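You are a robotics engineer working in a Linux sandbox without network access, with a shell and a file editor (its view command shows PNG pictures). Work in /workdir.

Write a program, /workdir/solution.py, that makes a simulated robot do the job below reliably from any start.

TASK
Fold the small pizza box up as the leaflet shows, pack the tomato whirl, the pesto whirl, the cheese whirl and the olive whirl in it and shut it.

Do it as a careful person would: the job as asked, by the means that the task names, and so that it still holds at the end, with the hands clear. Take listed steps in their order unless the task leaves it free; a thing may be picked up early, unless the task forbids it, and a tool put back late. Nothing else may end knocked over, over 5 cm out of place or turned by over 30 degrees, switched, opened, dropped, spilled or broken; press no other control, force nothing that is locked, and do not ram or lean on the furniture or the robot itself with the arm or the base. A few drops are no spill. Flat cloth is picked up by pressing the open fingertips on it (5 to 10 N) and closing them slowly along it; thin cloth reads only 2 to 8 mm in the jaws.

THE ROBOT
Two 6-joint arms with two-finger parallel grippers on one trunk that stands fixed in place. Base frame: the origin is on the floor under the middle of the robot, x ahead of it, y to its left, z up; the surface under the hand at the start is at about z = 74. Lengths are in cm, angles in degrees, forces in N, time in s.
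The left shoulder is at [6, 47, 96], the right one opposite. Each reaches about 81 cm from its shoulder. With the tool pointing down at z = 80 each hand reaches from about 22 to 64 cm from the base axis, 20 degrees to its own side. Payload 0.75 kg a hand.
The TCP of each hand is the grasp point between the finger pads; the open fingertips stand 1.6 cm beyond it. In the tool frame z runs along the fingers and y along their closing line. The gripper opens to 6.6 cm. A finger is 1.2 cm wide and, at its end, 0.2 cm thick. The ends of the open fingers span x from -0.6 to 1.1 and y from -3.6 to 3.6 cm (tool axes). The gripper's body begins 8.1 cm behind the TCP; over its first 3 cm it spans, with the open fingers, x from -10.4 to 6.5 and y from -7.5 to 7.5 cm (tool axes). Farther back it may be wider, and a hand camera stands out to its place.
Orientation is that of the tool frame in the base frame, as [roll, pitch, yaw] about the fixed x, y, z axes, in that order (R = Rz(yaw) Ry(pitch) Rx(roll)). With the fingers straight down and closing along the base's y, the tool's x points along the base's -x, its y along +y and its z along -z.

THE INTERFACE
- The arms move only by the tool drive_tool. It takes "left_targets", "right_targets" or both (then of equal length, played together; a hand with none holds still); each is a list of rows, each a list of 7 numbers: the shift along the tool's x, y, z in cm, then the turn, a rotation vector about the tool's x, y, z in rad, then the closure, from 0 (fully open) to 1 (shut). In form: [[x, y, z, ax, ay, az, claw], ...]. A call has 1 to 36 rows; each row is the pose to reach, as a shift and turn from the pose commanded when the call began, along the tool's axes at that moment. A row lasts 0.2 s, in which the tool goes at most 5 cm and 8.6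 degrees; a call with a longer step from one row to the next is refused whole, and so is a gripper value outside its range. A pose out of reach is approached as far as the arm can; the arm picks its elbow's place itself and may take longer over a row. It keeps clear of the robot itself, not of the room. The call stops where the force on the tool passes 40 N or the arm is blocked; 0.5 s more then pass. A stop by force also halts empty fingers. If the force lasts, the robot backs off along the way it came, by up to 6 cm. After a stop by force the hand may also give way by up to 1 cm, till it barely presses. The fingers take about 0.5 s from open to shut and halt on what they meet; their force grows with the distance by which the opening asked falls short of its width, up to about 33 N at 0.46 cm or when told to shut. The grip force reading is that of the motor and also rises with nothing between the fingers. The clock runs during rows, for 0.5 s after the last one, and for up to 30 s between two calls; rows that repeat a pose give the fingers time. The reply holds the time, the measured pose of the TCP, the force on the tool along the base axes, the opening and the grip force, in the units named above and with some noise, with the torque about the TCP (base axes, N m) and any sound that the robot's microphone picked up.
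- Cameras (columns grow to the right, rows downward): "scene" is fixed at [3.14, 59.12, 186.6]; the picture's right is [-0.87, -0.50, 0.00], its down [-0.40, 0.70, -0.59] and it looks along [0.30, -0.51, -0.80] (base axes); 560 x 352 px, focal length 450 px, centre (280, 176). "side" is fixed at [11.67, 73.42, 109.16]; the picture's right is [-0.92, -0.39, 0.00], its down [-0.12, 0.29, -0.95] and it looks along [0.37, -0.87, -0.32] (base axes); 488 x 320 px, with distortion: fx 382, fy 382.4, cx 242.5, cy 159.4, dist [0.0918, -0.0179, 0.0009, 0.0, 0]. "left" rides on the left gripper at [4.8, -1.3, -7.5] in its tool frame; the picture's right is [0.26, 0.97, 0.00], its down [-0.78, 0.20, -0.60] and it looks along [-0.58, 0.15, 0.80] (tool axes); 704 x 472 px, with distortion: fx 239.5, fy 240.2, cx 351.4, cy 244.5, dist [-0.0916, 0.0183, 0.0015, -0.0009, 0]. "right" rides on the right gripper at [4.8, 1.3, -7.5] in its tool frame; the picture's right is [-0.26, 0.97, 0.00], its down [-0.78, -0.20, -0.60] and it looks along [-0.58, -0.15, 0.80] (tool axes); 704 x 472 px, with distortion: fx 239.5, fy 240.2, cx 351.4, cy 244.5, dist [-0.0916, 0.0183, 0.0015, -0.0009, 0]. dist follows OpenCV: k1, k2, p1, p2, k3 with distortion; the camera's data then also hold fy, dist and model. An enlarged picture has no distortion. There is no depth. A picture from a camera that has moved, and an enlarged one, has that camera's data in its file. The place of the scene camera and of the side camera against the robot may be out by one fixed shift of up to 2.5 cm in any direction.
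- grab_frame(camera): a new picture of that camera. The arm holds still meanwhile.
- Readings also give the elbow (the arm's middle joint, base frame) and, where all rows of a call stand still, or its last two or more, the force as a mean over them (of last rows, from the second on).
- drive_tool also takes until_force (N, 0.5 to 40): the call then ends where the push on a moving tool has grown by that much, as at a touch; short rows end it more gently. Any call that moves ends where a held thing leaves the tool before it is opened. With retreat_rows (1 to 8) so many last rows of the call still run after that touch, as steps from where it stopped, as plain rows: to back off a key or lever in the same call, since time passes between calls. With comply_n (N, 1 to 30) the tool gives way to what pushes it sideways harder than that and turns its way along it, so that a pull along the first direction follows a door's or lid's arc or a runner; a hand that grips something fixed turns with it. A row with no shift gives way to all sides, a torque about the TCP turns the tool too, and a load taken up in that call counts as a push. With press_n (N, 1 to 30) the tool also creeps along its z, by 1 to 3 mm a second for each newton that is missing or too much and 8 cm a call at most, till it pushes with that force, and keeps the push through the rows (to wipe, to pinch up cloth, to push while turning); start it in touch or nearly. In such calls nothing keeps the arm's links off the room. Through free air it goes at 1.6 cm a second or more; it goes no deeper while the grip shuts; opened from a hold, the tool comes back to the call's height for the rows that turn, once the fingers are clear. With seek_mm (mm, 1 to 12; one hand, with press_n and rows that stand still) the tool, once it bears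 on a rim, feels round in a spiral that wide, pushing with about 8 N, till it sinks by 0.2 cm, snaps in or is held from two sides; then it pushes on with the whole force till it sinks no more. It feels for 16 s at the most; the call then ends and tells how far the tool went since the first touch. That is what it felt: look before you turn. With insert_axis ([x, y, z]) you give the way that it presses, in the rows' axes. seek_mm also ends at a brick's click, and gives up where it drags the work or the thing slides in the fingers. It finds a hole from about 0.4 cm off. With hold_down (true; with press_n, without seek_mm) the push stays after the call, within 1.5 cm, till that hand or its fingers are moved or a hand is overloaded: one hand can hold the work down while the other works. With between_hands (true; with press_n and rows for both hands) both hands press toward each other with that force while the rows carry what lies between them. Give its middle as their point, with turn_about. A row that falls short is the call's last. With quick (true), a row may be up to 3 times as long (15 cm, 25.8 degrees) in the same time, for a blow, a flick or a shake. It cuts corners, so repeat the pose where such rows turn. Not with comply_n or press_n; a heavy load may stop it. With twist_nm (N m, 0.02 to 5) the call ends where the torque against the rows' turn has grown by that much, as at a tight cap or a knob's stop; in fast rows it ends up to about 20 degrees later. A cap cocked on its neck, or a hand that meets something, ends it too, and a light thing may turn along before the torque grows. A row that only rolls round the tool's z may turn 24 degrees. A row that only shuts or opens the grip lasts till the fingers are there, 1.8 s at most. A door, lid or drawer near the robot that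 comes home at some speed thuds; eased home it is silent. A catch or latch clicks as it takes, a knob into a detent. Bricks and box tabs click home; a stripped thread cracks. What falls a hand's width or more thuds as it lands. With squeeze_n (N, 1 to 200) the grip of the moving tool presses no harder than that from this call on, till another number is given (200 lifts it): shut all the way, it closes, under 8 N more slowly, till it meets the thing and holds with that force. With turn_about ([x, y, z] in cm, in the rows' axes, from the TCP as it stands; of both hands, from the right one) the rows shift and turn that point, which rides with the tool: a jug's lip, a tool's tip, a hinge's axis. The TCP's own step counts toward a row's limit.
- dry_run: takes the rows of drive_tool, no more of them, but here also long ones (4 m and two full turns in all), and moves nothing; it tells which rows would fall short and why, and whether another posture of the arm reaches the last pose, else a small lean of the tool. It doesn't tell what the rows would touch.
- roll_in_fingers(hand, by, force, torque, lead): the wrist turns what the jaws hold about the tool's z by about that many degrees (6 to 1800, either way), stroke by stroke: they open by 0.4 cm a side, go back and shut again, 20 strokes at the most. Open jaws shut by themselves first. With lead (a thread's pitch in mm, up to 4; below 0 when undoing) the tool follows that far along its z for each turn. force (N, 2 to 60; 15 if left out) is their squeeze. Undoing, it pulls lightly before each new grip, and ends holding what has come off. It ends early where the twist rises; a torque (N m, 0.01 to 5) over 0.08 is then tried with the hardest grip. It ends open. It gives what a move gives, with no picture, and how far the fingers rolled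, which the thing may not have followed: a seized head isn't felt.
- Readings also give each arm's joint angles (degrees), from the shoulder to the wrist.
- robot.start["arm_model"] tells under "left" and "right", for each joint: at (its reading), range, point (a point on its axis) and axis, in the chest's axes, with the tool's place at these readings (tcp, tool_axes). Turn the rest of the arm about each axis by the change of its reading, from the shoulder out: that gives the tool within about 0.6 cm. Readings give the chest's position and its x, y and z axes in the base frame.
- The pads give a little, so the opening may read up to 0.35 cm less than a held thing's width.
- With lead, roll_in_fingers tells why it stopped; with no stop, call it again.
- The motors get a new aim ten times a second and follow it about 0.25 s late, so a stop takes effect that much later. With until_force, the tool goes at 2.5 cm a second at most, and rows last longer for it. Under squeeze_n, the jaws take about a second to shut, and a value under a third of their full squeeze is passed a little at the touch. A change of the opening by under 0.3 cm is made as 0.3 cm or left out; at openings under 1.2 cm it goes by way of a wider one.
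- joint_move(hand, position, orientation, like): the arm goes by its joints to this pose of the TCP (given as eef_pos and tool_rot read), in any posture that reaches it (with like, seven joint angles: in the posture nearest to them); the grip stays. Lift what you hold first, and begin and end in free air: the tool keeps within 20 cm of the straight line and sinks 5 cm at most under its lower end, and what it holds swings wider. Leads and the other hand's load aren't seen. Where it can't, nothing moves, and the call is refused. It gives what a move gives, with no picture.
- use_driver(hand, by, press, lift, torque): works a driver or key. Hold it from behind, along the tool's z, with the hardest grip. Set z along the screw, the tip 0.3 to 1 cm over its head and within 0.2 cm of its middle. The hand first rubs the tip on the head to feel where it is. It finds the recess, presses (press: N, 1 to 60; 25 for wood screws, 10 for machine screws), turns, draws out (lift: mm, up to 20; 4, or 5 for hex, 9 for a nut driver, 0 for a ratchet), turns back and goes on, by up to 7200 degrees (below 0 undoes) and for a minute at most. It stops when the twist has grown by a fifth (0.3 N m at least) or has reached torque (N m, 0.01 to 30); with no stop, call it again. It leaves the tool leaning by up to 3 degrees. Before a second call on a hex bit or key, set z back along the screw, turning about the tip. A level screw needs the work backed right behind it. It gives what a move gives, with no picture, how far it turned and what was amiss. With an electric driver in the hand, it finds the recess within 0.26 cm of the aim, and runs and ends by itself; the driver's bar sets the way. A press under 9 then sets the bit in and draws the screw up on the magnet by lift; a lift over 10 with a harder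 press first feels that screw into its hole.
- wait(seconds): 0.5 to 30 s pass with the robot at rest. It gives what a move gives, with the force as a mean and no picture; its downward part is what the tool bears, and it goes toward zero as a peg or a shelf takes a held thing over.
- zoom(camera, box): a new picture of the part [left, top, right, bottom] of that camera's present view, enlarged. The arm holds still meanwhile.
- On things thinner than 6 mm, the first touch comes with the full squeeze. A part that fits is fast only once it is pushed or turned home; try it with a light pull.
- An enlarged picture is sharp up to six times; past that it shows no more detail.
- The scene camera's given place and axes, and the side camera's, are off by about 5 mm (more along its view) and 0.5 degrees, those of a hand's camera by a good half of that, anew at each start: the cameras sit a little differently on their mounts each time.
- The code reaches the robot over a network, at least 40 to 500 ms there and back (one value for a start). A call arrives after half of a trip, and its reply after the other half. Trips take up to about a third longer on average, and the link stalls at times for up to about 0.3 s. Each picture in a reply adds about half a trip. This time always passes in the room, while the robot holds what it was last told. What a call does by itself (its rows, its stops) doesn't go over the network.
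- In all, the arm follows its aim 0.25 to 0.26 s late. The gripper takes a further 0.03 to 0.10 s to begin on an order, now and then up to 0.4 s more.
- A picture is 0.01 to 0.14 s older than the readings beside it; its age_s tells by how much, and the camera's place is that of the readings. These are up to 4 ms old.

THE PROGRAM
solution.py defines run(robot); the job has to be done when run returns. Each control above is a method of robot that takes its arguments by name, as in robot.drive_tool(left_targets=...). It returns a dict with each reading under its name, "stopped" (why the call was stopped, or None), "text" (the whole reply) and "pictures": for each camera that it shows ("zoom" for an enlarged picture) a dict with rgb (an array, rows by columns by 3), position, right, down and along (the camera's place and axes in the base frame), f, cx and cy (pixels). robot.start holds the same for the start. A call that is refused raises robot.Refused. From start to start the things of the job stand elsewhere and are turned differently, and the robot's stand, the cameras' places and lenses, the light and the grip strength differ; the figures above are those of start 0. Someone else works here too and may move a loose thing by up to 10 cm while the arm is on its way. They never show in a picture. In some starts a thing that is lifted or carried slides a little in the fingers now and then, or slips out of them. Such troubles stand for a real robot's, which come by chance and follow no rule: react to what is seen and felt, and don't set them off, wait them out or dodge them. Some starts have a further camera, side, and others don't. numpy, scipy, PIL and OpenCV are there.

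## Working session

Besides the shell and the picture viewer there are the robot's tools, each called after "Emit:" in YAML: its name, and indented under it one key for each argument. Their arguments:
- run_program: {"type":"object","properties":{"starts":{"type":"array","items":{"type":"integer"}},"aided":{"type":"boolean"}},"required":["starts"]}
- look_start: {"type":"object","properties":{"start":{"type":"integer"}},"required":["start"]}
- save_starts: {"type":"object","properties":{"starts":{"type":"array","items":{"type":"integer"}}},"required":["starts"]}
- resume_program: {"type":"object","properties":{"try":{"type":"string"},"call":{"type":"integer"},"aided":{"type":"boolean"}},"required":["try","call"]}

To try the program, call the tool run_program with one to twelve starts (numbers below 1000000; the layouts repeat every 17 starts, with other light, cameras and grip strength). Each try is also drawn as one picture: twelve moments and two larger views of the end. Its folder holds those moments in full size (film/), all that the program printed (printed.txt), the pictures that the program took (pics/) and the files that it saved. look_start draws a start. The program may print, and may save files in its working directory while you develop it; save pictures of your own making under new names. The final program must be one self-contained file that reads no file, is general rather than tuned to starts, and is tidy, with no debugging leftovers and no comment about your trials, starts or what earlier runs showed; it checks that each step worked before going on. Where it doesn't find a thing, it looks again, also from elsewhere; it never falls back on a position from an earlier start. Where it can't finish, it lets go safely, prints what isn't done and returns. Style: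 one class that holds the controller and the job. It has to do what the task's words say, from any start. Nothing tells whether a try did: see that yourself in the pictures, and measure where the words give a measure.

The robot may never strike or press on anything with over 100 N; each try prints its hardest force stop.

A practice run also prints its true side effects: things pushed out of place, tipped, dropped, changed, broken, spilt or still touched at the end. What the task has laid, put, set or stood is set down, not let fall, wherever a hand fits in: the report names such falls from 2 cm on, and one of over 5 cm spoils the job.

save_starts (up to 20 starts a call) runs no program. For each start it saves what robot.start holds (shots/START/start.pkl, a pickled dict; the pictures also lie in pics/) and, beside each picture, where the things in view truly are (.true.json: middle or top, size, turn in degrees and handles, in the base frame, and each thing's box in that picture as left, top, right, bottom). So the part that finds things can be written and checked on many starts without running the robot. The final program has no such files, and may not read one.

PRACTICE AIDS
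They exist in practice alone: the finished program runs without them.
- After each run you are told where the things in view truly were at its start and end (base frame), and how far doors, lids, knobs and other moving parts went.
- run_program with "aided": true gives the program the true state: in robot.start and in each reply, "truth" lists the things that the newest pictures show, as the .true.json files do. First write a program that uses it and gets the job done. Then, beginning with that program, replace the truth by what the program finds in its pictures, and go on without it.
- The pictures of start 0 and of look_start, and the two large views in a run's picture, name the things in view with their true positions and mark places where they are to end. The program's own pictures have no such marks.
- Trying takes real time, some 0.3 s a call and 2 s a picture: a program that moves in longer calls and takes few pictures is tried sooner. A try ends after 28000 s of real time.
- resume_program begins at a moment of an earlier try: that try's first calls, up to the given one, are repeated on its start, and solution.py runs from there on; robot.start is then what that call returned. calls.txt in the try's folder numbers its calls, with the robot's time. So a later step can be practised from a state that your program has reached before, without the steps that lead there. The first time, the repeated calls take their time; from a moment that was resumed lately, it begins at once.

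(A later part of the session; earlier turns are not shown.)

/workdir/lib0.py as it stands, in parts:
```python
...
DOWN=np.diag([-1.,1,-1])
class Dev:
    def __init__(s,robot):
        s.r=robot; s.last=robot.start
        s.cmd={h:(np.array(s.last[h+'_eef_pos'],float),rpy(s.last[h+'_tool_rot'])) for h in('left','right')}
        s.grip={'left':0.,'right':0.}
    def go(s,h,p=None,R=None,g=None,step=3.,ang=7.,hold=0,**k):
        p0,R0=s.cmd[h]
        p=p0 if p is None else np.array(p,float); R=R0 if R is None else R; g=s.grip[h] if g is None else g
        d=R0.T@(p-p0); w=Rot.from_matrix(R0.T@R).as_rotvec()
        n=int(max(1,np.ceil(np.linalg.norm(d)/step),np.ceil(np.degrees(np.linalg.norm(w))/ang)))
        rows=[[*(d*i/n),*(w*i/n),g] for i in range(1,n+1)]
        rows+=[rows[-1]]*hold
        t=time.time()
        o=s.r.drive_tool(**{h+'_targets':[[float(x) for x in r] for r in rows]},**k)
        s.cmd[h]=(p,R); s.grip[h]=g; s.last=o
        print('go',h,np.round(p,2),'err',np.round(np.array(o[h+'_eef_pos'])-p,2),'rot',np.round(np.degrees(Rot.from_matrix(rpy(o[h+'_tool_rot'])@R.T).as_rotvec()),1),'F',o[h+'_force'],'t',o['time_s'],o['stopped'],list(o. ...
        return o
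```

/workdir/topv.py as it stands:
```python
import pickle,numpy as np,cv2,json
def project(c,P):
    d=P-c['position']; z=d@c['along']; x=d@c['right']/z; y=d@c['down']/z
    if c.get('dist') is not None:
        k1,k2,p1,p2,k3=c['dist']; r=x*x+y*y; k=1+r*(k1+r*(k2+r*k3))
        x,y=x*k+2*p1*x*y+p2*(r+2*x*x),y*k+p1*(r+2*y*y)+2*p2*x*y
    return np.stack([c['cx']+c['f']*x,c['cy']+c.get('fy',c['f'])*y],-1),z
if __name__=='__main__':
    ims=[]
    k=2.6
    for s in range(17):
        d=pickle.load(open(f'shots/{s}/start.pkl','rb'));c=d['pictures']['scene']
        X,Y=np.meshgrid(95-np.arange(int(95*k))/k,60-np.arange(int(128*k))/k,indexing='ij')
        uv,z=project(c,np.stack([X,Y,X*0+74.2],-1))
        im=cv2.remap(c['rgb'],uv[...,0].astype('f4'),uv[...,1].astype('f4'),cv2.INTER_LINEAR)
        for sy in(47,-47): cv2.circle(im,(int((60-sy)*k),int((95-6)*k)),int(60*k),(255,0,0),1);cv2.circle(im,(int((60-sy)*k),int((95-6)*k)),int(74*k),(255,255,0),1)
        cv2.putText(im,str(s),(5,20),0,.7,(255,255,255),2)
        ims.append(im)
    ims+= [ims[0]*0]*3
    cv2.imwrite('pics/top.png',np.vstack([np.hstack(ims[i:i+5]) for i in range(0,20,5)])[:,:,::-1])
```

View /workdir/pics/top.png

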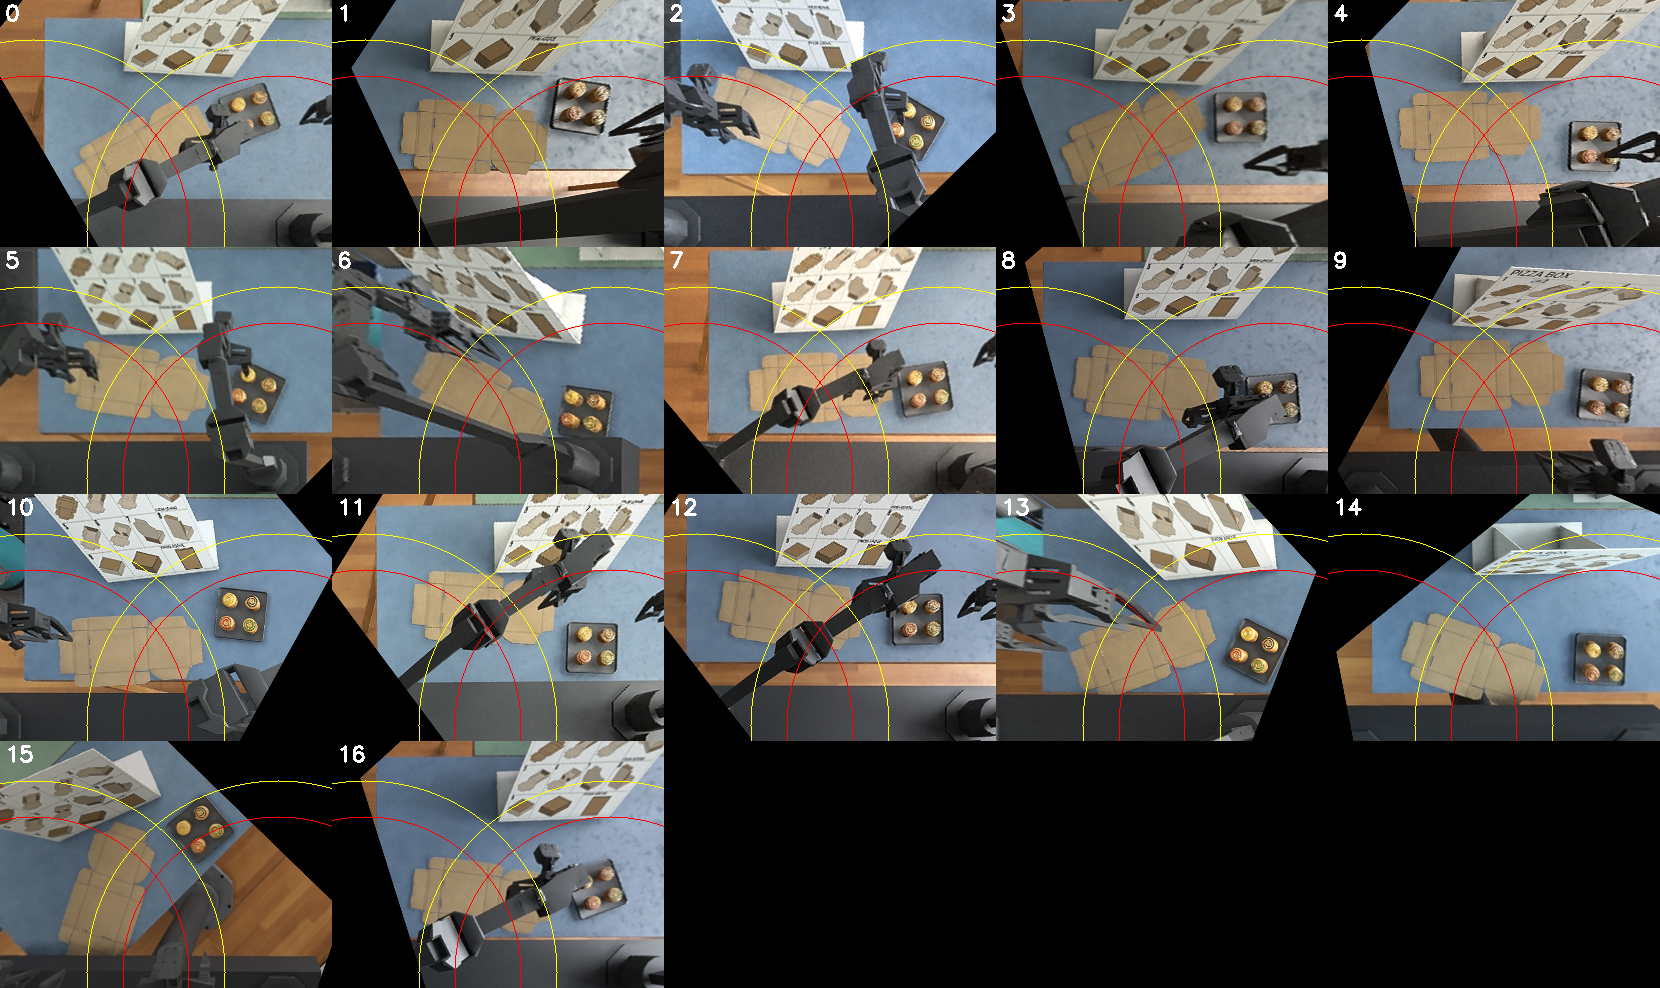

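```bash
cd /workdir
cat > kin.py <<'E'
import numpy as np
from scipy.spatial.transform import Rotation as Rot
class Kin:
    def __init__(s,m,chest=(0,0,96.)):
        k=[0,1,3,4,5,6]
        s.at=np.radians(np.array(m['at'])[k]); s.pt=np.array(m['point'])[k]+chest; s.ax=np.array(m['axis'])[k]; s.ax/=np.linalg.norm(s.ax,axis=1)[:,None]
        s.rng=np.radians(np.array(m['range'])[k]); s.tcp=np.array(m['tcp'])+chest
        u,_,v=np.linalg.svd(np.array(m['tool_axes']).T); s.R=u@v
    def fk(s,q,full=False):
        R=np.eye(3);t=np.zeros(3);P=[];A=[]
        for i in range(6):
            P.append(R@s.pt[i]+t);A.append(R@s.ax[i])
            r=Rot.from_rotvec(s.ax[i]*(q[i]-s.at[i])).as_matrix()
            t=t+R@(s.pt[i]-r@s.pt[i]);R=R@r
        p=R@s.tcp+t
        if full:
            P=np.array(P);A=np.array(A)
            return p,R@s.R,np.vstack([np.cross(A,p-P).T,A.T]),P
        return p,R@s.R
    def ik(s,p,R,q):
        q=np.array(q,float);W=np.array([1,1,1,20,20,20.])
        for i in range(40):
            a,B,J,_=s.fk(q,True)
            e=np.r_[p-a,Rot.from_matrix(R@B.T).as_rotvec()]*W
            if np.abs(e).max()<1e-3:break
            J=J*W[:,None]
            d=J.T@np.linalg.solve(J@J.T+.05*np.eye(6),e)
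            q=np.clip(q+d*min(1,.3/np.abs(d).max()),s.rng[:,0],s.rng[:,1])
        return q,np.linalg.norm(e)
def joints(o,h): return np.radians(np.array(o[h+'_joint angles'])[[0,1,3,4,5,6]])
E
cat > solution.py <<'E'
import sys,os
sys.path.insert(0,'/workdir')
from lib0 import *
from kin import *
from topv import project
import pickle
def tool(yaw=0,tilt=0,az=0):
    return Rot.from_rotvec(np.radians(tilt)*np.array([np.sin(np.radians(az)),-np.cos(np.radians(az)),0])).as_matrix()@Rot.from_euler('z',yaw,degrees=True).as_matrix()@DOWN
def run(robot):
    sys.stdout=open('log.txt','w',buffering=1)
    d=Dev(robot)
    for h in d.cmd: d.cmd[h]=(d.cmd[h][0],DOWN)
    d.go('right',[30,-45,105])
    d.go('left',[45,35,110])
    d.go('left',[35,70,110])
    c=robot.start['pictures']['scene']
    b=robot.start['truth'][0];a=np.radians(b['yaw']);Rb=Rot.from_euler('z',a).as_matrix();o=np.array(b['centre'])
    pics=[]
    for y0 in(-22,-7,8,22):
        uv,_=project(c,np.array([[x,y,.2] for x in(-15,15) for y in(y0-1,y0+16)])@Rb.T+o)
        pics.append(robot.zoom(camera='scene',box=[int(v) for v in [*uv.min(0),*uv.max(0)]])['pictures']['zoom'])
    pickle.dump((b,pics),open('outline.pkl','wb'))
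    d.go('left',[40,35,105])
    rng=np.random.default_rng(0);data=[]
    for h,c0,az in(('left',[40,12,92],-45),('right',[36,-10,92],45)):
        K=Kin(robot.start['arm_model'][h])
        if h=='right': d.go('left',[35,45,105],DOWN)
        for i in range(30):
            p=c0+rng.uniform(-1,1,3)*[5,7,6] if i%3==0 else d.cmd[h][0]+rng.uniform(-1,1,3)*(2.5 if i%3==1 else .6)
            R=tool(rng.uniform(-60,60),rng.uniform(10,45),az+rng.uniform(-30,30)) if i%3==0 else d.cmd[h][1]
            q0=joints(d.last,h)
            o=d.go(h,p,R)
            q=joints(o,h); qc,e=K.ik(p,R,q); pf,Rf=K.fk(q)
            print('   dq',np.round(np.degrees(q-q0),1),'lag',np.round(np.degrees(qc-q),2),round(e,2),'fkerr',np.round(pf-o[h+'_eef_pos'],2))
            pic=robot.grab_frame(camera=h)['pictures'][h] if i%3==0 else None
            data.append((h,p,R,q0,o,pic))
    pickle.dump((robot.start,data),open('lag.pkl','wb'))
E
```

```text
(no output)
```

Emit:
run_program:
  starts: [4]
  aided: true

```text
start 4: the program crashed; ended at 8 s after 4 calls; force stops 0; side effects: none; picture: runs/006_start4/film.png
truly, at the start (base frame, cm): small pizza box middle [46.3, 12.1, 74.1], turned -178.0 degrees; tomato whirl middle [33.9, -38.1, 75.5], turned -92.0 degrees; small pizza box inside top [46.3, 12.0, 74.3], turned -178.0 degrees; pesto whirl middle [33.6, -46.7, 75.5], turned -22.0 degrees; cheese whirl middle [42.5, -38.4, 75.5], turned 48.0 degrees; olive whirl middle [42.2, -47.0, 75.5], turned 118.0 degrees; small pizza box right back ear middle [35.9, 0.6, 74.1], turned to 0.0 degrees (shut 90.0, open 0.0); small baking tray middle [38.1, -42.5, 74.5], turned -92.0 degrees; small pizza box right lid wing middle [37.3, -10.4, 74.1], turned to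 0.0 degrees (shut 90.0, open 0.0); small pizza box right side middle [35.6, 11.8, 74.1], turned to -0.0 degrees (shut 90.0, open 0.0); small pizza box back wall middle [46.6, 0.9, 74.1], turned to -0.0 degrees (shut 90.0, open 0.0); small pizza box lid middle [47.0, -9.8, 74.1], turned to 0.0 degrees (shut 90.0, open 0.0); small pizza box lid flap middle [47.3, -20.0, 74.1], turned to 0.0 degrees (shut 90.0, open 0.0); small pizza box right front ear middle [35.2, 23.0, 74.1], turned to -0.0 degrees (shut 90.0, open 0.0); small pizza box left back ear middle [57.3, 1.3, 74.1], turned to 0.0 degrees (shut 90.0, open 0.0); small pizza box left lid wing middle [56.6, -9.8, 74.1], turned to 0.0 degrees (shut 90.0, open 0.0)
truly, at the end (base frame, cm): small pizza box middle [46.3, 12.1, 74.1], turned -178.0 degrees; tomato whirl middle [33.9, -38.1, 75.5], turned -92.0 degrees; small pizza box inside top [46.3, 12.0, 74.3], turned -178.0 degrees; pesto whirl middle [33.6, -46.7, 75.5], turned -22.0 degrees; cheese whirl middle [42.5, -38.4, 75.5], turned 48.0 degrees; olive whirl middle [42.2, -47.0, 75.5], turned 118.0 degrees; small baking tray middle [38.1, -42.5, 74.5], turned -92.0 degrees; small pizza box lid flap middle [47.3, -20.0, 74.1], turned to 0.0 degrees (shut 90.0, open 0.0)
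truly, parts that move: small pizza box right back ear turns from 90 (shut) to 0 (open) degrees: 0 at the start, 0 to 0 on the way, 0 at the end; small pizza box right lid wing turns from 90 (shut) to 0 (open) degrees: 0 at the start, 0 to 0 on the way, 0 at the end; small pizza box right side turns from 90 (shut) to 0 (open) degrees: -0 at the start, -0 to -0 on the way, -0 at the end; small pizza box back wall turns from 90 (shut) to 0 (open) degrees: -0 at the start, -0 to -0 on the way, -0 at the end; small pizza box lid turns from 90 (shut) to 0 (open) degrees: 0 at the start, 0 to 0 on the way, 0 at the end; small pizza box lid flap turns from 90 (shut) to 0 (open) degrees: 0 at the start, 0 to 0 on the way, 0 at the end; small pizza box right front ear turns from 90 (shut) to 0 (open) degrees: -0 at the start, -0 to -0 on the way, -0 at the end; small pizza box left back ear turns from 90 (shut) to 0 (open) degrees: 0 at the start, 0 to 0 on the way, 0 at the end
Traceback (most recent call last):
  File "solution.py", line 21, in run
    pics.append(robot.zoom(camera='scene',box=[int(v) for v in [*uv.min(0),*uv.max(0)]])['pictures']['zoom'])
                ~~~~~~~~~~^^^^^^^^^^^^^^^^^^^^^^^^^^^^^^^^^^^^^^^^^^^^^^^^^^^^^^^^^^^^^^
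Refused: 357 is not a number from 0 to 352
```

```bash
cd /workdir; sed -i 's/\[\*uv.min(0),\*uv.max(0)\]/np.clip([*uv.min(0),*uv.max(0)],0,[560,352,560,352])/' solution.py
```

```text
(no output)
```

Emit:
run_program:
  starts: [4]
  aided: true

```text
start 4: the program ran to its end; ended at 100 s after 89 calls; force stops 0; side effects: none; picture: runs/007_start4/film.png
truly, at the start (base frame, cm): small pizza box middle [46.3, 12.1, 74.1], turned -178.0 degrees; tomato whirl middle [33.9, -38.1, 75.5], turned -92.0 degrees; small pizza box inside top [46.3, 12.0, 74.3], turned -178.0 degrees; pesto whirl middle [33.6, -46.7, 75.5], turned -22.0 degrees; cheese whirl middle [42.5, -38.4, 75.5], turned 48.0 degrees; olive whirl middle [42.2, -47.0, 75.5], turned 118.0 degrees; small pizza box right back ear middle [35.9, 0.6, 74.1], turned to 0.0 degrees (shut 90.0, open 0.0); small baking tray middle [38.1, -42.5, 74.5], turned -92.0 degrees; small pizza box right lid wing middle [37.3, -10.4, 74.1], turned to 0.0 degrees (shut 90.0, open 0.0); small pizza box right side middle [35.6, 11.8, 74.1], turned to -0.0 degrees (shut 90.0, open 0.0); small pizza box back wall middle [46.6, 0.9, 74.1], turned to -0.0 degrees (shut 90.0, open 0.0); small pizza box lid middle [47.0, -9.8, 74.1], turned to 0.0 degrees (shut 90.0, open 0.0); small pizza box lid flap middle [47.3, -20.0, 74.1], turned to 0.0 degrees (shut 90.0, open 0.0); small pizza box right front ear middle [35.2, 23.0, 74.1], turned to -0.0 degrees (shut 90.0, open 0.0); small pizza box left back ear middle [57.3, 1.3, 74.1], turned to 0.0 degrees (shut 90.0, open 0.0); small pizza box left lid wing middle [56.6, -9.8, 74.1], turned to 0.0 degrees (shut 90.0, open 0.0)
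truly, at the end (base frame, cm): small pizza box middle [46.3, 12.1, 74.1], turned -178.0 degrees; tomato whirl middle [33.9, -38.1, 75.5], turned -92.0 degrees; small pizza box inside top [46.3, 12.0, 74.3], turned -178.0 degrees; pesto whirl middle [33.6, -46.7, 75.5], turned -22.0 degrees; cheese whirl middle [42.5, -38.4, 75.5], turned 48.0 degrees; olive whirl middle [42.2, -47.0, 75.5], turned 118.0 degrees; small pizza box right lid wing middle [37.3, -10.4, 74.1], turned to 0.0 degrees (shut 90.0, open 0.0); small pizza box lid middle [47.0, -9.8, 74.1], turned to 0.0 degrees (shut 90.0, open 0.0); small pizza box right back ear middle [35.9, 0.6, 74.1], turned to 0.0 degrees (shut 90.0, open 0.0); small pizza box lid flap middle [47.3, -20.0, 74.1], turned to 0.0 degrees (shut 90.0, open 0.0); small pizza box back wall middle [46.6, 0.9, 74.1], turned to -0.0 degrees (shut 90.0, open 0.0); small pizza box left lid wing middle [56.6, -9.8, 74.1], turned to 0.0 degrees (shut 90.0, open 0.0); small pizza box right side middle [35.6, 11.8, 74.1], turned to -0.0 degrees (shut 90.0, open 0.0); small pizza box left back ear middle [57.3, 1.3, 74.1], turned to 0.0 degrees (shut 90.0, open 0.0); small baking tray middle [38.1, -42.5, 74.5], turned -92.0 degrees; small pizza box inner wall middle [45.7, 29.1, 74.1], turned to -0.0 degrees (shut 90.0, open 0.0)
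truly, parts that move: small pizza box right back ear turns from 90 (shut) to 0 (open) degrees: 0 at the start, 0 to 0 on the way, 0 at the end; small pizza box right lid wing turns from 90 (shut) to 0 (open) degrees: 0 at the start, 0 to 0 on the way, 0 at the end; small pizza box right side turns from 90 (shut) to 0 (open) degrees: -0 at the start, -0 to -0 on the way, -0 at the end; small pizza box back wall turns from 90 (shut) to 0 (open) degrees: -0 at the start, -0 to -0 on the way, -0 at the end; small pizza box lid turns from 90 (shut) to 0 (open) degrees: 0 at the start, 0 to 0 on the way, 0 at the end; small pizza box lid flap turns from 90 (shut) to 0 (open) degrees: 0 at the start, 0 to 0 on the way, 0 at the end; small pizza box right front ear turns from 90 (shut) to 0 (open) degrees: -0 at the start, -0 to -0 on the way, -0 at the end; small pizza box left back ear turns from 90 (shut) to 0 (open) degrees: 0 at the start, 0 to 0 on the way, 0 at the end
```

```bash
cd /workdir; grep dq runs/007_start4/log.txt | head -32; python3 - <<'E'
import pickle,numpy as np,cv2
from topv import project
from scipy.spatial.transform import Rotation as Rot
b,pics=pickle.load(open('runs/007_start4/outline.pkl','rb'))
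Rb=Rot.from_euler('z',b['yaw'],degrees=True).as_matrix();o=np.array(b['centre'])
k=28
Y,X=np.meshgrid(-22+np.arange(58*k)/k,-15+np.arange(30*k)/k)
P=np.stack([X,Y,X*0+.2],-1)@Rb.T+o
out=np.zeros(X.shape+(3,),np.uint8)
for y0,c in zip((-22,-7,8,22),pics):
    uv,_=project(c,P); im=cv2.remap(c['rgb'],uv[...,0].astype('f4'),uv[...,1].astype('f4'),cv2.INTER_CUBIC)
    m=(Y>=y0)&(Y<y0+15); out[m]=im[m]
np.save('outl.npy',out)
cv2.imwrite('pics/o.png',out[:,:,::-1])
E
```

```text
   dq [ 36.2  23.3  13.  -49.5 -61.   17.5] lag [ 0.26  1.41 -0.85 -1.77 -0.14  1.42] 0.0 fkerr [-0.05 -0.01 -0.06]
   dq [-1.1  0.1  0.6 -0.8 -0.9 -0.3] lag [-0.18  0.15  0.06 -0.94 -0.39  0.6 ] 0.0 fkerr [0.04 0.02 0.03]
   dq [-0.9  0.   0.1 -0.7 -1.   0.1] lag [-0.19  0.87  0.16 -1.37 -0.51  1.12] 0.0 fkerr [-0.    0.    0.02]
   dq [ -3.4  -2.1 -10.6  40.3   0.9 -18.8] lag [ 0.06 -1.37 -0.66 -0.49 -0.26  0.82] 0.0 fkerr [-0.    0.03 -0.07]
   dq [ 1.  -0.2  1.9 -2.6 -3.3  4.2] lag [ 0.42  0.2   0.27 -1.83 -0.82  1.6 ] 0.0 fkerr [0.05 0.03 0.02]
   dq [ 0.5  0.   1.1 -0.9 -0.3  1. ] lag [ 0.22 -0.69  0.22 -1.5  -0.61  1.37] 0.0 fkerr [-0.01 -0.04  0.05]
   dq [-1.7 -9.1  0.8  1.9 15.3 91. ] lag [-0.19 -1.08 -0.32 -0.51 -0.23  0.45] 0.0 fkerr [-0.03 -0.03  0.04]
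   dq [-0.7  0.8 -0.4  0.  -1.9  0.1] lag [ 0.03  1.14 -0.53 -0.74 -0.78  0.42] 0.0 fkerr [ 0.04  0.06 -0.02]
   dq [-0.1  0.5 -0.3  0.  -0.3 -0.1] lag [-0.18  1.06 -0.38 -0.54 -0.8   0.14] 0.0 fkerr [-0.03 -0.02 -0.03]
   dq [ -11.4   -9.3   10.6   26.     4.6 -102.2] lag [ 0.04 -0.91  0.3  -0.5  -0.34  0.2 ] 0.0 fkerr [-0.01 -0.01  0.04]
   dq [ 0.2  0.  -0.6  0.3  0.   0. ] lag [ 0.41  0.99 -0.43 -1.03 -1.02  0.79] 0.0 fkerr [-0.06 -0.03 -0.03]
   dq [ 0.   0.9 -1.5 -0.1  0.   0.1] lag [ 0.37  0.98 -0.41 -1.07 -0.44  0.85] 0.0 fkerr [-0.02  0.01  0.04]
   dq [ -2.1  -4.6  14.7  29.8  -7.  -40.1] lag [-0.1  -0.74  0.44  0.71 -0.87 -0.75] 0.0 fkerr [-0.01  0.02  0.  ]
   dq [ 3.1 -0.1  0.2 -0.3 -2.5  2.7] lag [ 0.24  0.28 -0.34 -0.18 -0.69  0.04] 0.0 fkerr [ 0.04  0.04 -0.02]
   dq [ 0.1  0.5 -0.3  1.1 -0.5 -1.2] lag [ 0.19  1.16 -0.55 -0.28 -0.83  0.11] 0.0 fkerr [ 0.    0.   -0.05]
   dq [ 13.8  24.  -27.  -54.2  10.9  94.5] lag [ 0.13  1.16 -0.59 -0.46 -0.06  0.48] 0.0 fkerr [-0.02 -0.04  0.04]
   dq [ 0.  -0.8  5.9 -0.7 -2.8  0.9] lag [-0.09 -1.67  1.14 -0.44 -1.24  0.31] 0.0 fkerr [-0.05 -0.   -0.06]
   dq [ 0.2 -1.4  1.2 -0.2 -0.2  0.5] lag [ 0.09 -1.44  0.72 -0.35 -0.59  0.21] 0.0 fkerr [-0.   -0.02  0.02]
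   dq [ -4.1 -14.6  13.9 -19.7  -3.9  -8.1] lag [-0.19 -0.97  0.59 -1.28 -0.8   0.56] 0.0 fkerr [ 0.03 -0.01  0.05]
   dq [-2.4  0.  -3.9  3.2  1.6 -5.9] lag [-0.2   0.54 -0.47 -0.76 -0.38  0.42] 0.0 fkerr [0.01 0.06 0.  ]
   dq [-0.1  0.  -0.4  0.4  0.5 -0.6] lag [-0.13  0.18 -0.32 -0.77 -0.35  0.51] 0.0 fkerr [-0.01  0.03 -0.01]
   dq [ -0.6   4.7 -14.5  22.2  20.3  44.1] lag [ 0.08  1.08 -0.61 -0.52  0.07  0.71] 0.0 fkerr [0.02 0.01 0.04]
   dq [-4.5  1.7  2.   1.3 -4.1 -4.4] lag [ 0.17  0.97  0.01 -0.72 -0.28  0.4 ] 0.0 fkerr [ 0.03  0.01 -0.03]
   dq [-0.9  0.   0.   0.4  0.4 -1.2] lag [ 0.06  0.5  -0.43 -0.79  0.18  0.39] 0.0 fkerr [ 0.02 -0.03  0.03]
   dq [ -1.4 -14.   14.8  16.4  -9.4 -23.9] lag [-0.19 -0.99  0.48  0.2  -0.73 -0.46] 0.0 fkerr [-0.    0.01 -0.01]
   dq [-4.7 -0.1  1.4  3.9 -0.9 -7.6] lag [ 0.02 -0.02  0.46 -0.57 -0.84  0.41] 0.0 fkerr [ 0.02 -0.01  0.05]
   dq [-0.2  0.   0.1  0.   0.5  0.1] lag [ 0.28 -0.29 -0.39 -0.94 -0.37  0.84] 0.0 fkerr [-0.    0.01  0.01]
   dq [   4.5    2.8    3.7   18.8   -8.9 -106. ] lag [ 0.36  0.92 -0.17 -0.51 -0.68  0.03] 0.0 fkerr [ 0.01 -0.01 -0.02]
   dq [-1.2  0.1 -3.9 -2.6  4.   2.2] lag [ 0.15  0.43 -0.47 -0.87 -0.23  0.63] 0.0 fkerr [ 0.01  0.01 -0.03]
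   dq [-0.1  0.   0.9  0.4 -0.4 -0.7] lag [ 0.23 -0.23  0.6  -0.31 -0.9   0.09] 0.0 fkerr [0.05 0.03 0.02]
   dq [ 50.4  31.5 -17.4  -9.4 -30.8  46.7] lag [ 0.23  0.44 -0.88 -0.33 -0.34  0.39] 0.0 fkerr [ 0.03 -0.02 -0.01]
   dq [-2.9  1.5  0.6  0.4 -3.3 -2.6] lag [-0.27  0.07  0.69  0.09 -0.83 -0.25] 0.0 fkerr [-0.05  0.03  0.01]
```

View /workdir/pics/o.png

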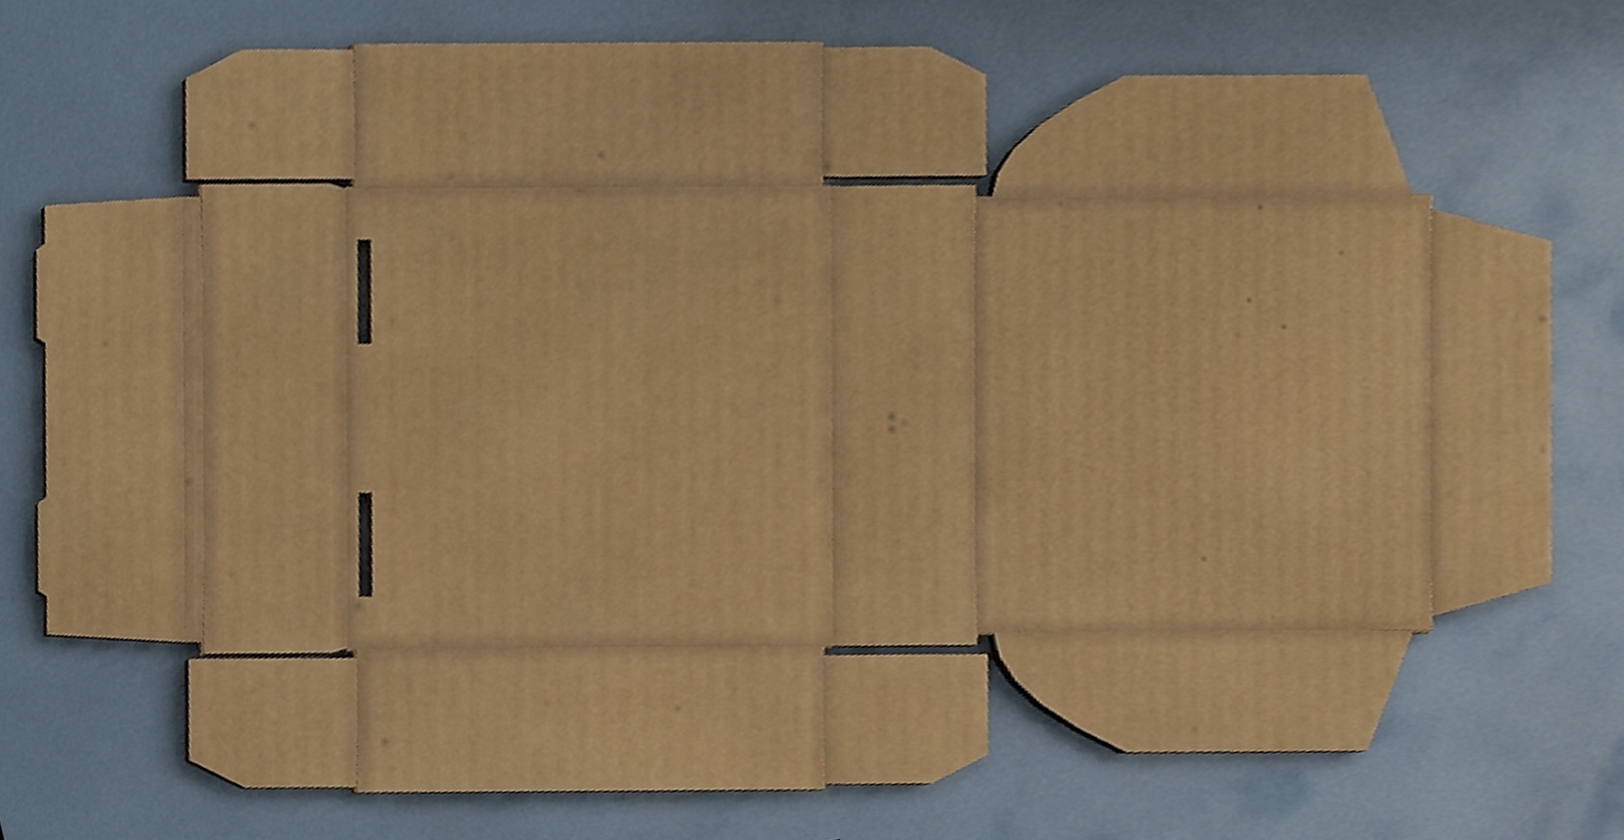

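```bash
cd /workdir; python3 - <<'E'
import pickle,numpy as np
from kin import *
st,data=pickle.load(open('runs/007_start4/lag.pkl','rb'))
for hh in('left','right'):
  K=Kin(st['arm_model'][hh]);L=[];T=[];D=[]
  for h,p,R,q0,o,pic in data:
    if h!=hh: continue
    q=joints(o,h);qc,e=K.ik(p,R,q)
    if e>.05: continue
    _,_,J,_=K.fk(q,True); J[:3]/=100
    T.append(J.T@np.r_[o[h+'_force'],o[h+'_wrist_torque']]);L.append(qc-q);D.append(q-q0)
  L=np.array(L);T=np.array(T);D=np.array(D)
  for j in range(6):
    A=np.c_[L[:,j],np.ones(len(L))];c=np.linalg.lstsq(A,T[:,j],rcond=None)[0]
    m=np.abs(D[:,j])>np.radians(.8)
    B=np.c_[np.sign(D[m,j]),np.ones(m.sum())];c2=np.linalg.lstsq(B,np.degrees(L[m,j]),rcond=None)[0]
    print(hh,j,'kp',c.round(2),'res',np.std(A@c-T[:,j]).round(3),'sdT',T[:,j].std().round(2),'lag db,bias',c2.round(2),'res',np.std(B@c2-np.degrees(L[m,j])).round(2))
E
```

```text
left 0 kp [-24.4    0.18] res 0.445 sdT 0.45 lag db,bias [0.17 0.11] res 0.13
left 1 kp [-34.45   0.53] res 1.109 sdT 1.24 lag db,bias [ 1.12 -0.03] res 0.25
left 2 kp [-3.0247e+02 -8.0000e-02] res 1.247 sdT 2.88 lag db,bias [ 0.41 -0.13] res 0.4
left 3 kp [4.96 0.08] res 0.209 sdT 0.21 lag db,bias [ 0.44 -0.8 ] res 0.44
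left 4 kp [79.66  0.9 ] res 1.439 sdT 1.51 lag db,bias [ 0.24 -0.44] res 0.24
left 5 kp [ 3.26 -0.03] res 0.04 sdT 0.05 lag db,bias [0.29 0.49] res 0.47
right 0 kp [-7.865e+01 -1.000e-02] res 0.486 sdT 0.56 lag db,bias [ 0.22 -0.06] res 0.11
right 1 kp [-3.191e+01 -1.000e-02] res 1.306 sdT 1.41 lag db,bias [ 1.1  -0.76] res 0.16
right 2 kp [-3.0428e+02  1.4000e-01] res 1.021 sdT 3.15 lag db,bias [ 0.56 -0.05] res 0.19
right 3 kp [ 3.03 -0.04] res 0.158 sdT 0.16 lag db,bias [ 0.21 -0.01] res 0.35
right 4 kp [146.53   1.4 ] res 1.422 sdT 1.67 lag db,bias [ 0.36 -0.46] res 0.19
right 5 kp [-0.89  0.01] res 0.046 sdT 0.05 lag db,bias [0.31 0.18] res 0.28
```

```bash
cd /workdir
cat > dev.py <<'E'
import sys,numpy as np, cv2, time, pickle
from scipy.spatial.transform import Rotation as Rot
from kin import *
from topv import project
np.set_printoptions(suppress=True,precision=2,linewidth=200)
def rpy(a): return Rot.from_euler('xyz',a,degrees=True).as_matrix()
def Rz(a): return Rot.from_euler('z',a,degrees=True).as_matrix()
DOWN=np.diag([-1.,1,-1])
def tool(yaw=0,tilt=0,az=0):
    "fingers point down, leaning `tilt` so that the tips point toward azimuth az"
    return Rot.from_rotvec(np.radians(tilt)*np.array([np.sin(np.radians(az)),-np.cos(np.radians(az)),0])).as_matrix()@Rz(yaw)@DOWN
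DB=np.radians([.2,1.1,.5,.25,.25,.25])
class Dev:
    def __init__(s,robot,state=None):
        sys.stdout=open('log.txt','w',buffering=1)
        s.r=robot; s.last=robot.start; s.n=0
        if state:
            s.__dict__.update(pickle.load(open(state,'rb')))
        else:
            s.cmd={h:(np.array(s.last[h+'_eef_pos'],float),DOWN) for h in('left','right')}
            s.grip={'left':0.,'right':0.}
            s.K={h:Kin(robot.start['arm_model'][h]) for h in s.cmd}
            s.des={h:s.pose(h) for h in s.cmd}
            s.bias={h:np.zeros(6) for h in s.cmd}
            s.sg={h:np.zeros(6) for h in s.cmd}
        s.T={}; s.truth()
    def save(s,name):
        pickle.dump({k:getattr(s,k) for k in('cmd','grip','K','des','bias','sg')},open(name,'wb')); print('saved',name,'at call',s.n)
    def pose(s,h):
        R=rpy(s.last[h+'_tool_rot']); return np.array(s.last[h+'_eef_pos'])+1.6*R[:,2],R
    def truth(s,o=None):
        o=o or s.last
        T={t['name'].replace('small pizza box','').strip():t for t in o.get('truth',[])}
        s.T.update(T)
        if '' in s.T:
            b=s.T['']; s.bo=np.array([*b['centre'][:2],74.]); s.yaw=b['yaw']; s.Rb=Rz(s.yaw)
            return f"box {b['centre']} {b['yaw']} tilt {b['tilt']} "+' '.join(''.join(w[0] for w in n.split())+f"={t['now']:.0f}" for n,t in sorted(T.items()) if 'now' in t and abs(t['now'])>.6)
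    def B(s,x,y,z): return s.bo+s.Rb@[x,y,z]
    def inB(s,p): return s.Rb.T@(p-s.bo)
    def path(s,h,pts,step=2.5,ang=6.,hold=0,learn=False,raw=False,**k):
        "pts: (tip, R, grip); None keeps"
        K=s.K[h];p0,R0=s.des[h];g0=s.grip[h];W=[]
        for p,R,g in pts:
            p=p0 if p is None else np.array(p,float); R=R0 if R is None else R; g=g0 if g is None else g
            w=Rot.from_matrix(R0.T@R).as_rotvec()
            n=int(max(1,np.ceil(np.linalg.norm(p-1.6*R[:,2]-p0+1.6*R0[:,2])/step),np.ceil(np.degrees(np.linalg.norm(w))/ang)))
            W+=[(p0+(p-p0)*i/n,R0@Rot.from_rotvec(w*i/n).as_matrix(),g) for i in range(1,n+1)]
            p0,R0,g0=p,R,g
        W+=[W[-1]]*hold
        q=joints(s.last,h); q,_=K.ik(s.des[h][0]-1.6*s.des[h][1][:,2],s.des[h][1],q);C=[];sg=s.sg[h]
        for p,R,g in W:
            qn,e=K.ik(p-1.6*R[:,2],R,q)
            if e>.1: print('   UNREACHABLE',p,round(e,2))
            sg=np.clip(sg+(qn-q)/np.radians(.15),-1,1); q=qn
            C.append((*K.fk(q+s.bias[h]+DB*sg),g))
        s.sg[h]=sg
        for i in range(0,len(C),36):
            c0,Rc=s.cmd[h];ch=C[i:i+36]
            rows=[[float(x) for x in[*(Rc.T@(p-c0)),*Rot.from_matrix(Rc.T@R).as_rotvec(),g]] for p,R,g in ch]
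            o=s.r.drive_tool(**{h+'_targets':rows},**k); s.n+=1; s.last=o
            s.cmd[h]=ch[-1][:2]; s.grip[h]=ch[-1][2]; s.des[h]=(p0,R0)
            if o['stopped']:
                import re
                m=re.search(r'row (\d+)',o['stopped']); j=int(m.group(1))-1
                a=ch[j-1] if j else (c0,Rc); b=ch[j]; v=b[0]-a[0]
                t=np.clip((np.array(o[h+'_eef_pos'])-a[0])@v/max(v@v,1e-9),0,1)
                s.cmd[h]=(a[0]+t*v,a[1]@Rot.from_rotvec(t*Rot.from_matrix(a[1].T@b[1]).as_rotvec()).as_matrix())
                s.des[h]=(s.pose(h)[0],W[i+j][1]); s.sg[h]=np.zeros(6)
                break
        if learn and not o['stopped']: s.bias[h]=s.bias[h]+.8*(q-joints(o,h))
        tr=s.truth(); p,R=s.pose(h)
        print(s.n,h[0],'tip',s.inB(p) if tr else p,'err',s.Rb.T@(p-p0) if tr else p-p0,'F',o[h+'_force'],'op',o[h+'_opening'],(o['stopped'] or '')[:30],'|',tr)
        return o
    def go(s,h,p=None,R=None,g=None,**k): return s.path(h,[(p,R,g)],**k)
    def wait(s,t):
        s.last=s.r.wait(seconds=t); s.n+=1; print(s.n,'wait',t,s.truth())
    def pic(s,cam,name=None):
        o=s.r.grab_frame(camera=cam); s.n+=1; s.truth(o); c=o['pictures'][cam]
        if name: cv2.imwrite(name+'.png',c['rgb'][:,:,::-1])
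        return c
    def zoom(s,cam,c,p,r,name=None):
        uv,z=project(c,np.array(p)); w=c['f']*r/z; H,W=c['rgb'].shape[:2]
        box=np.clip([uv[0]-w*1.5,uv[1]-w,uv[0]+w*1.5,uv[1]+w],0,[W,H,W,H])
        o=s.r.zoom(camera=cam,box=[int(v) for v in box]); s.n+=1; s.truth(o); c=o['pictures']['zoom']
        if name: cv2.imwrite(name+'.png',c['rgb'][:,:,::-1])
        return c
E
cat > mont.py <<'E'
import sys,cv2,glob,numpy as np
d=sorted(glob.glob('/workdir/runs/*'))[-1] if sys.argv[1]=='-' else glob.glob('/workdir/runs/'+sys.argv[1]+'*')[0]
fs=[f for p in sys.argv[4:] for f in sorted(glob.glob(d+'/'+p))]
n=int(sys.argv[2]);w=int(sys.argv[3]);h=int(w*.65);ims=[]
for f in fs:
    im=cv2.resize(cv2.imread(f),(w,h),interpolation=cv2.INTER_AREA); cv2.putText(im,f.split('/')[-1][:-4],(4,14),0,.5,(0,255,255),1); ims.append(im)
ims+=[ims[0]*0]*(-len(ims)%n)
cv2.imwrite('/workdir/pics/m.png',np.vstack([np.hstack(ims[i:i+n]) for i in range(0,len(ims),n)])); print(d,len(fs))
E
cat > solution.py <<'E'
import sys
sys.path.insert(0,'/workdir')
from dev import *
def run(robot):
    d=Dev(robot); B=d.B
    side=robot.start['pictures']['side']; print(side['position'])
    d.go('left',B(14.5,-3,12),tool(d.yaw+90),1,learn=True)
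    d.go('right',B(0,12,8),tool(45,20,60),1,learn=True)
    d.go('right',B(0,12,2),learn=True)
    d.go('right',B(0,12,-1),step=.5,until_force=4)
    z=d.inB(d.pose('right')[0])[2]
    d.go('right',B(0,12,z-1))
    d.go('left',B(14.5,-3,2),learn=True)
    d.pic('left','a0')
    d.go('left',B(14.5,-3,-1),step=.5,until_force=3)
    z=d.inB(d.pose('left')[0])[2]
    d.go('left',B(14.5,-3,z))
    d.zoom('side',side,B(11,-3,2),7,'a1')
    for x in(13.8,13.3,12.8,12.3): d.go('left',B(x,-3,z))
    d.zoom('side',side,B(11,-3,2),7,'a2')
    for a in(5,10,20,30,45,60):
        r=4.3;d.go('left',B(8.15+r*np.cos(np.radians(a)),-3,z+r*np.sin(np.radians(a))))
        if a in(20,60): d.zoom('side',side,B(11,-3,2),7,f'a3_{a}')
    for x in(9,8):
        d.go('left',B(x,-3,3.8))
    d.go('left',B(13,-3,5)); d.wait(2); d.wait(10)
    for x in(6.5,5,4):
        d.go('left',B(x,-3,3.5))
        d.go('left',B(12,-3,3.5)); d.wait(3)
    d.zoom('side',side,B(11,-3,2),7,'a4')
E
```

```text
(no output)
```

Emit:
run_program:
  starts: [7]
  aided: true

```text
start 7: the program ran to its end; ended at 66 s after 38 calls; force stops 0; side effects: none; picture: runs/008_start7/film.png
truly, at the start (base frame, cm): small pizza box middle [41.1, 7.8, 74.1], turned -177.0 degrees; tomato whirl middle [35.7, -35.6, 75.5], turned -81.0 degrees; small pizza box inside top [41.1, 7.7, 74.3], turned -177.0 degrees; pesto whirl middle [37.1, -44.1, 75.5], turned -11.0 degrees; cheese whirl middle [44.2, -34.2, 75.5], turned 59.0 degrees; olive whirl middle [45.6, -42.7, 75.5], turned 129.0 degrees; small pizza box right back ear middle [31.0, -3.9, 74.1], turned to 0.0 degrees (shut 90.0, open 0.0); small pizza box right side middle [30.4, 7.3, 74.1], turned to -0.0 degrees (shut 90.0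, open 0.0); small pizza box back wall middle [41.7, -3.4, 74.1], turned to -0.0 degrees (shut 90.0, open 0.0); small pizza box right lid wing middle [32.6, -14.9, 74.1], turned to 0.0 degrees (shut 90.0, open 0.0); small pizza box lid middle [42.2, -14.1, 74.1], turned to 0.0 degrees (shut 90.0, open 0.0); small pizza box right front ear middle [29.8, 18.5, 74.1], turned to -0.0 degrees (shut 90.0, open 0.0); small pizza box left back ear middle [52.4, -2.8, 74.1], turned to 0.0 degrees (shut 90.0, open 0.0); small pizza box front wall middle [40.5, 19.0, 74.1], turned to -0.0 degrees (shut 90.0, open 0.0); small pizza box left side middle [51.8, 8.4, 74.1], turned to -0.0 degrees (shut 90.0, open 0.0); small baking tray middle [40.7, -39.2, 74.5], turned -81.0 degrees
truly, at the end (base frame, cm): small pizza box middle [41.1, 7.8, 74.1], turned -177.0 degrees; tomato whirl middle [35.7, -35.6, 75.5], turned -81.0 degrees; small pizza box inside top [41.1, 7.7, 74.3], turned -177.0 degrees; pesto whirl middle [37.1, -44.1, 75.5], turned -11.0 degrees; cheese whirl middle [44.2, -34.2, 75.5], turned 59.0 degrees; olive whirl middle [45.6, -42.7, 75.5], turned 129.0 degrees; small pizza box back wall middle [41.7, -3.4, 74.1], turned to -0.0 degrees (shut 90.0, open 0.0); small pizza box right side middle [30.4, 7.3, 74.1], turned to -0.0 degrees (shut 90.0, open 0.0); small pizza box lid middle [42.2, -14.1, 74.1], turned to 0.0 degrees (shut 90.0, open 0.0); small pizza box right front ear middle [29.8, 18.5, 74.1], turned to -0.0 degrees (shut 90.0, open 0.0); small pizza box left back ear middle [52.4, -2.8, 74.1], turned to 0.0 degrees (shut 90.0, open 0.0); small pizza box right back ear middle [31.0, -3.9, 74.1], turned to 0.0 degrees (shut 90.0, open 0.0);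 small pizza box left lid wing middle [51.9, -13.9, 74.1], turned to 0.0 degrees (shut 90.0, open 0.0); small pizza box right lid wing middle [32.6, -14.9, 74.1], turned to 0.0 degrees (shut 90.0, open 0.0); small pizza box front wall middle [40.5, 19.0, 74.1], turned to -0.0 degrees (shut 90.0, open 0.0); small pizza box left side middle [51.8, 8.4, 74.1], turned to -0.0 degrees (shut 90.0, open 0.0)
truly, parts that move: small pizza box right back ear turns from 90 (shut) to 0 (open) degrees: 0 at the start, 0 to 0 on the way, 0 at the end; small pizza box right side turns from 90 (shut) to 0 (open) degrees: -0 at the start, -0 to -0 on the way, -0 at the end; small pizza box back wall turns from 90 (shut) to 0 (open) degrees: -0 at the start, -0 to -0 on the way, -0 at the end; small pizza box right lid wing turns from 90 (shut) to 0 (open) degrees: 0 at the start, 0 to 0 on the way, 0 at the end; small pizza box lid turns from 90 (shut) to 0 (open) degrees: 0 at the start, 0 to 0 on the way, 0 at the end; small pizza box right front ear turns from 90 (shut) to 0 (open) degrees: -0 at the start, -0 to -0 on the way, -0 at the end; small pizza box left back ear turns from 90 (shut) to 0 (open) degrees: 0 at the start, 0 to 0 on the way, 0 at the end; small pizza box front wall turns from 90 (shut) to 0 (open) degrees: -0 at the start, -0 to -0 on the way, -0 at the end
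```

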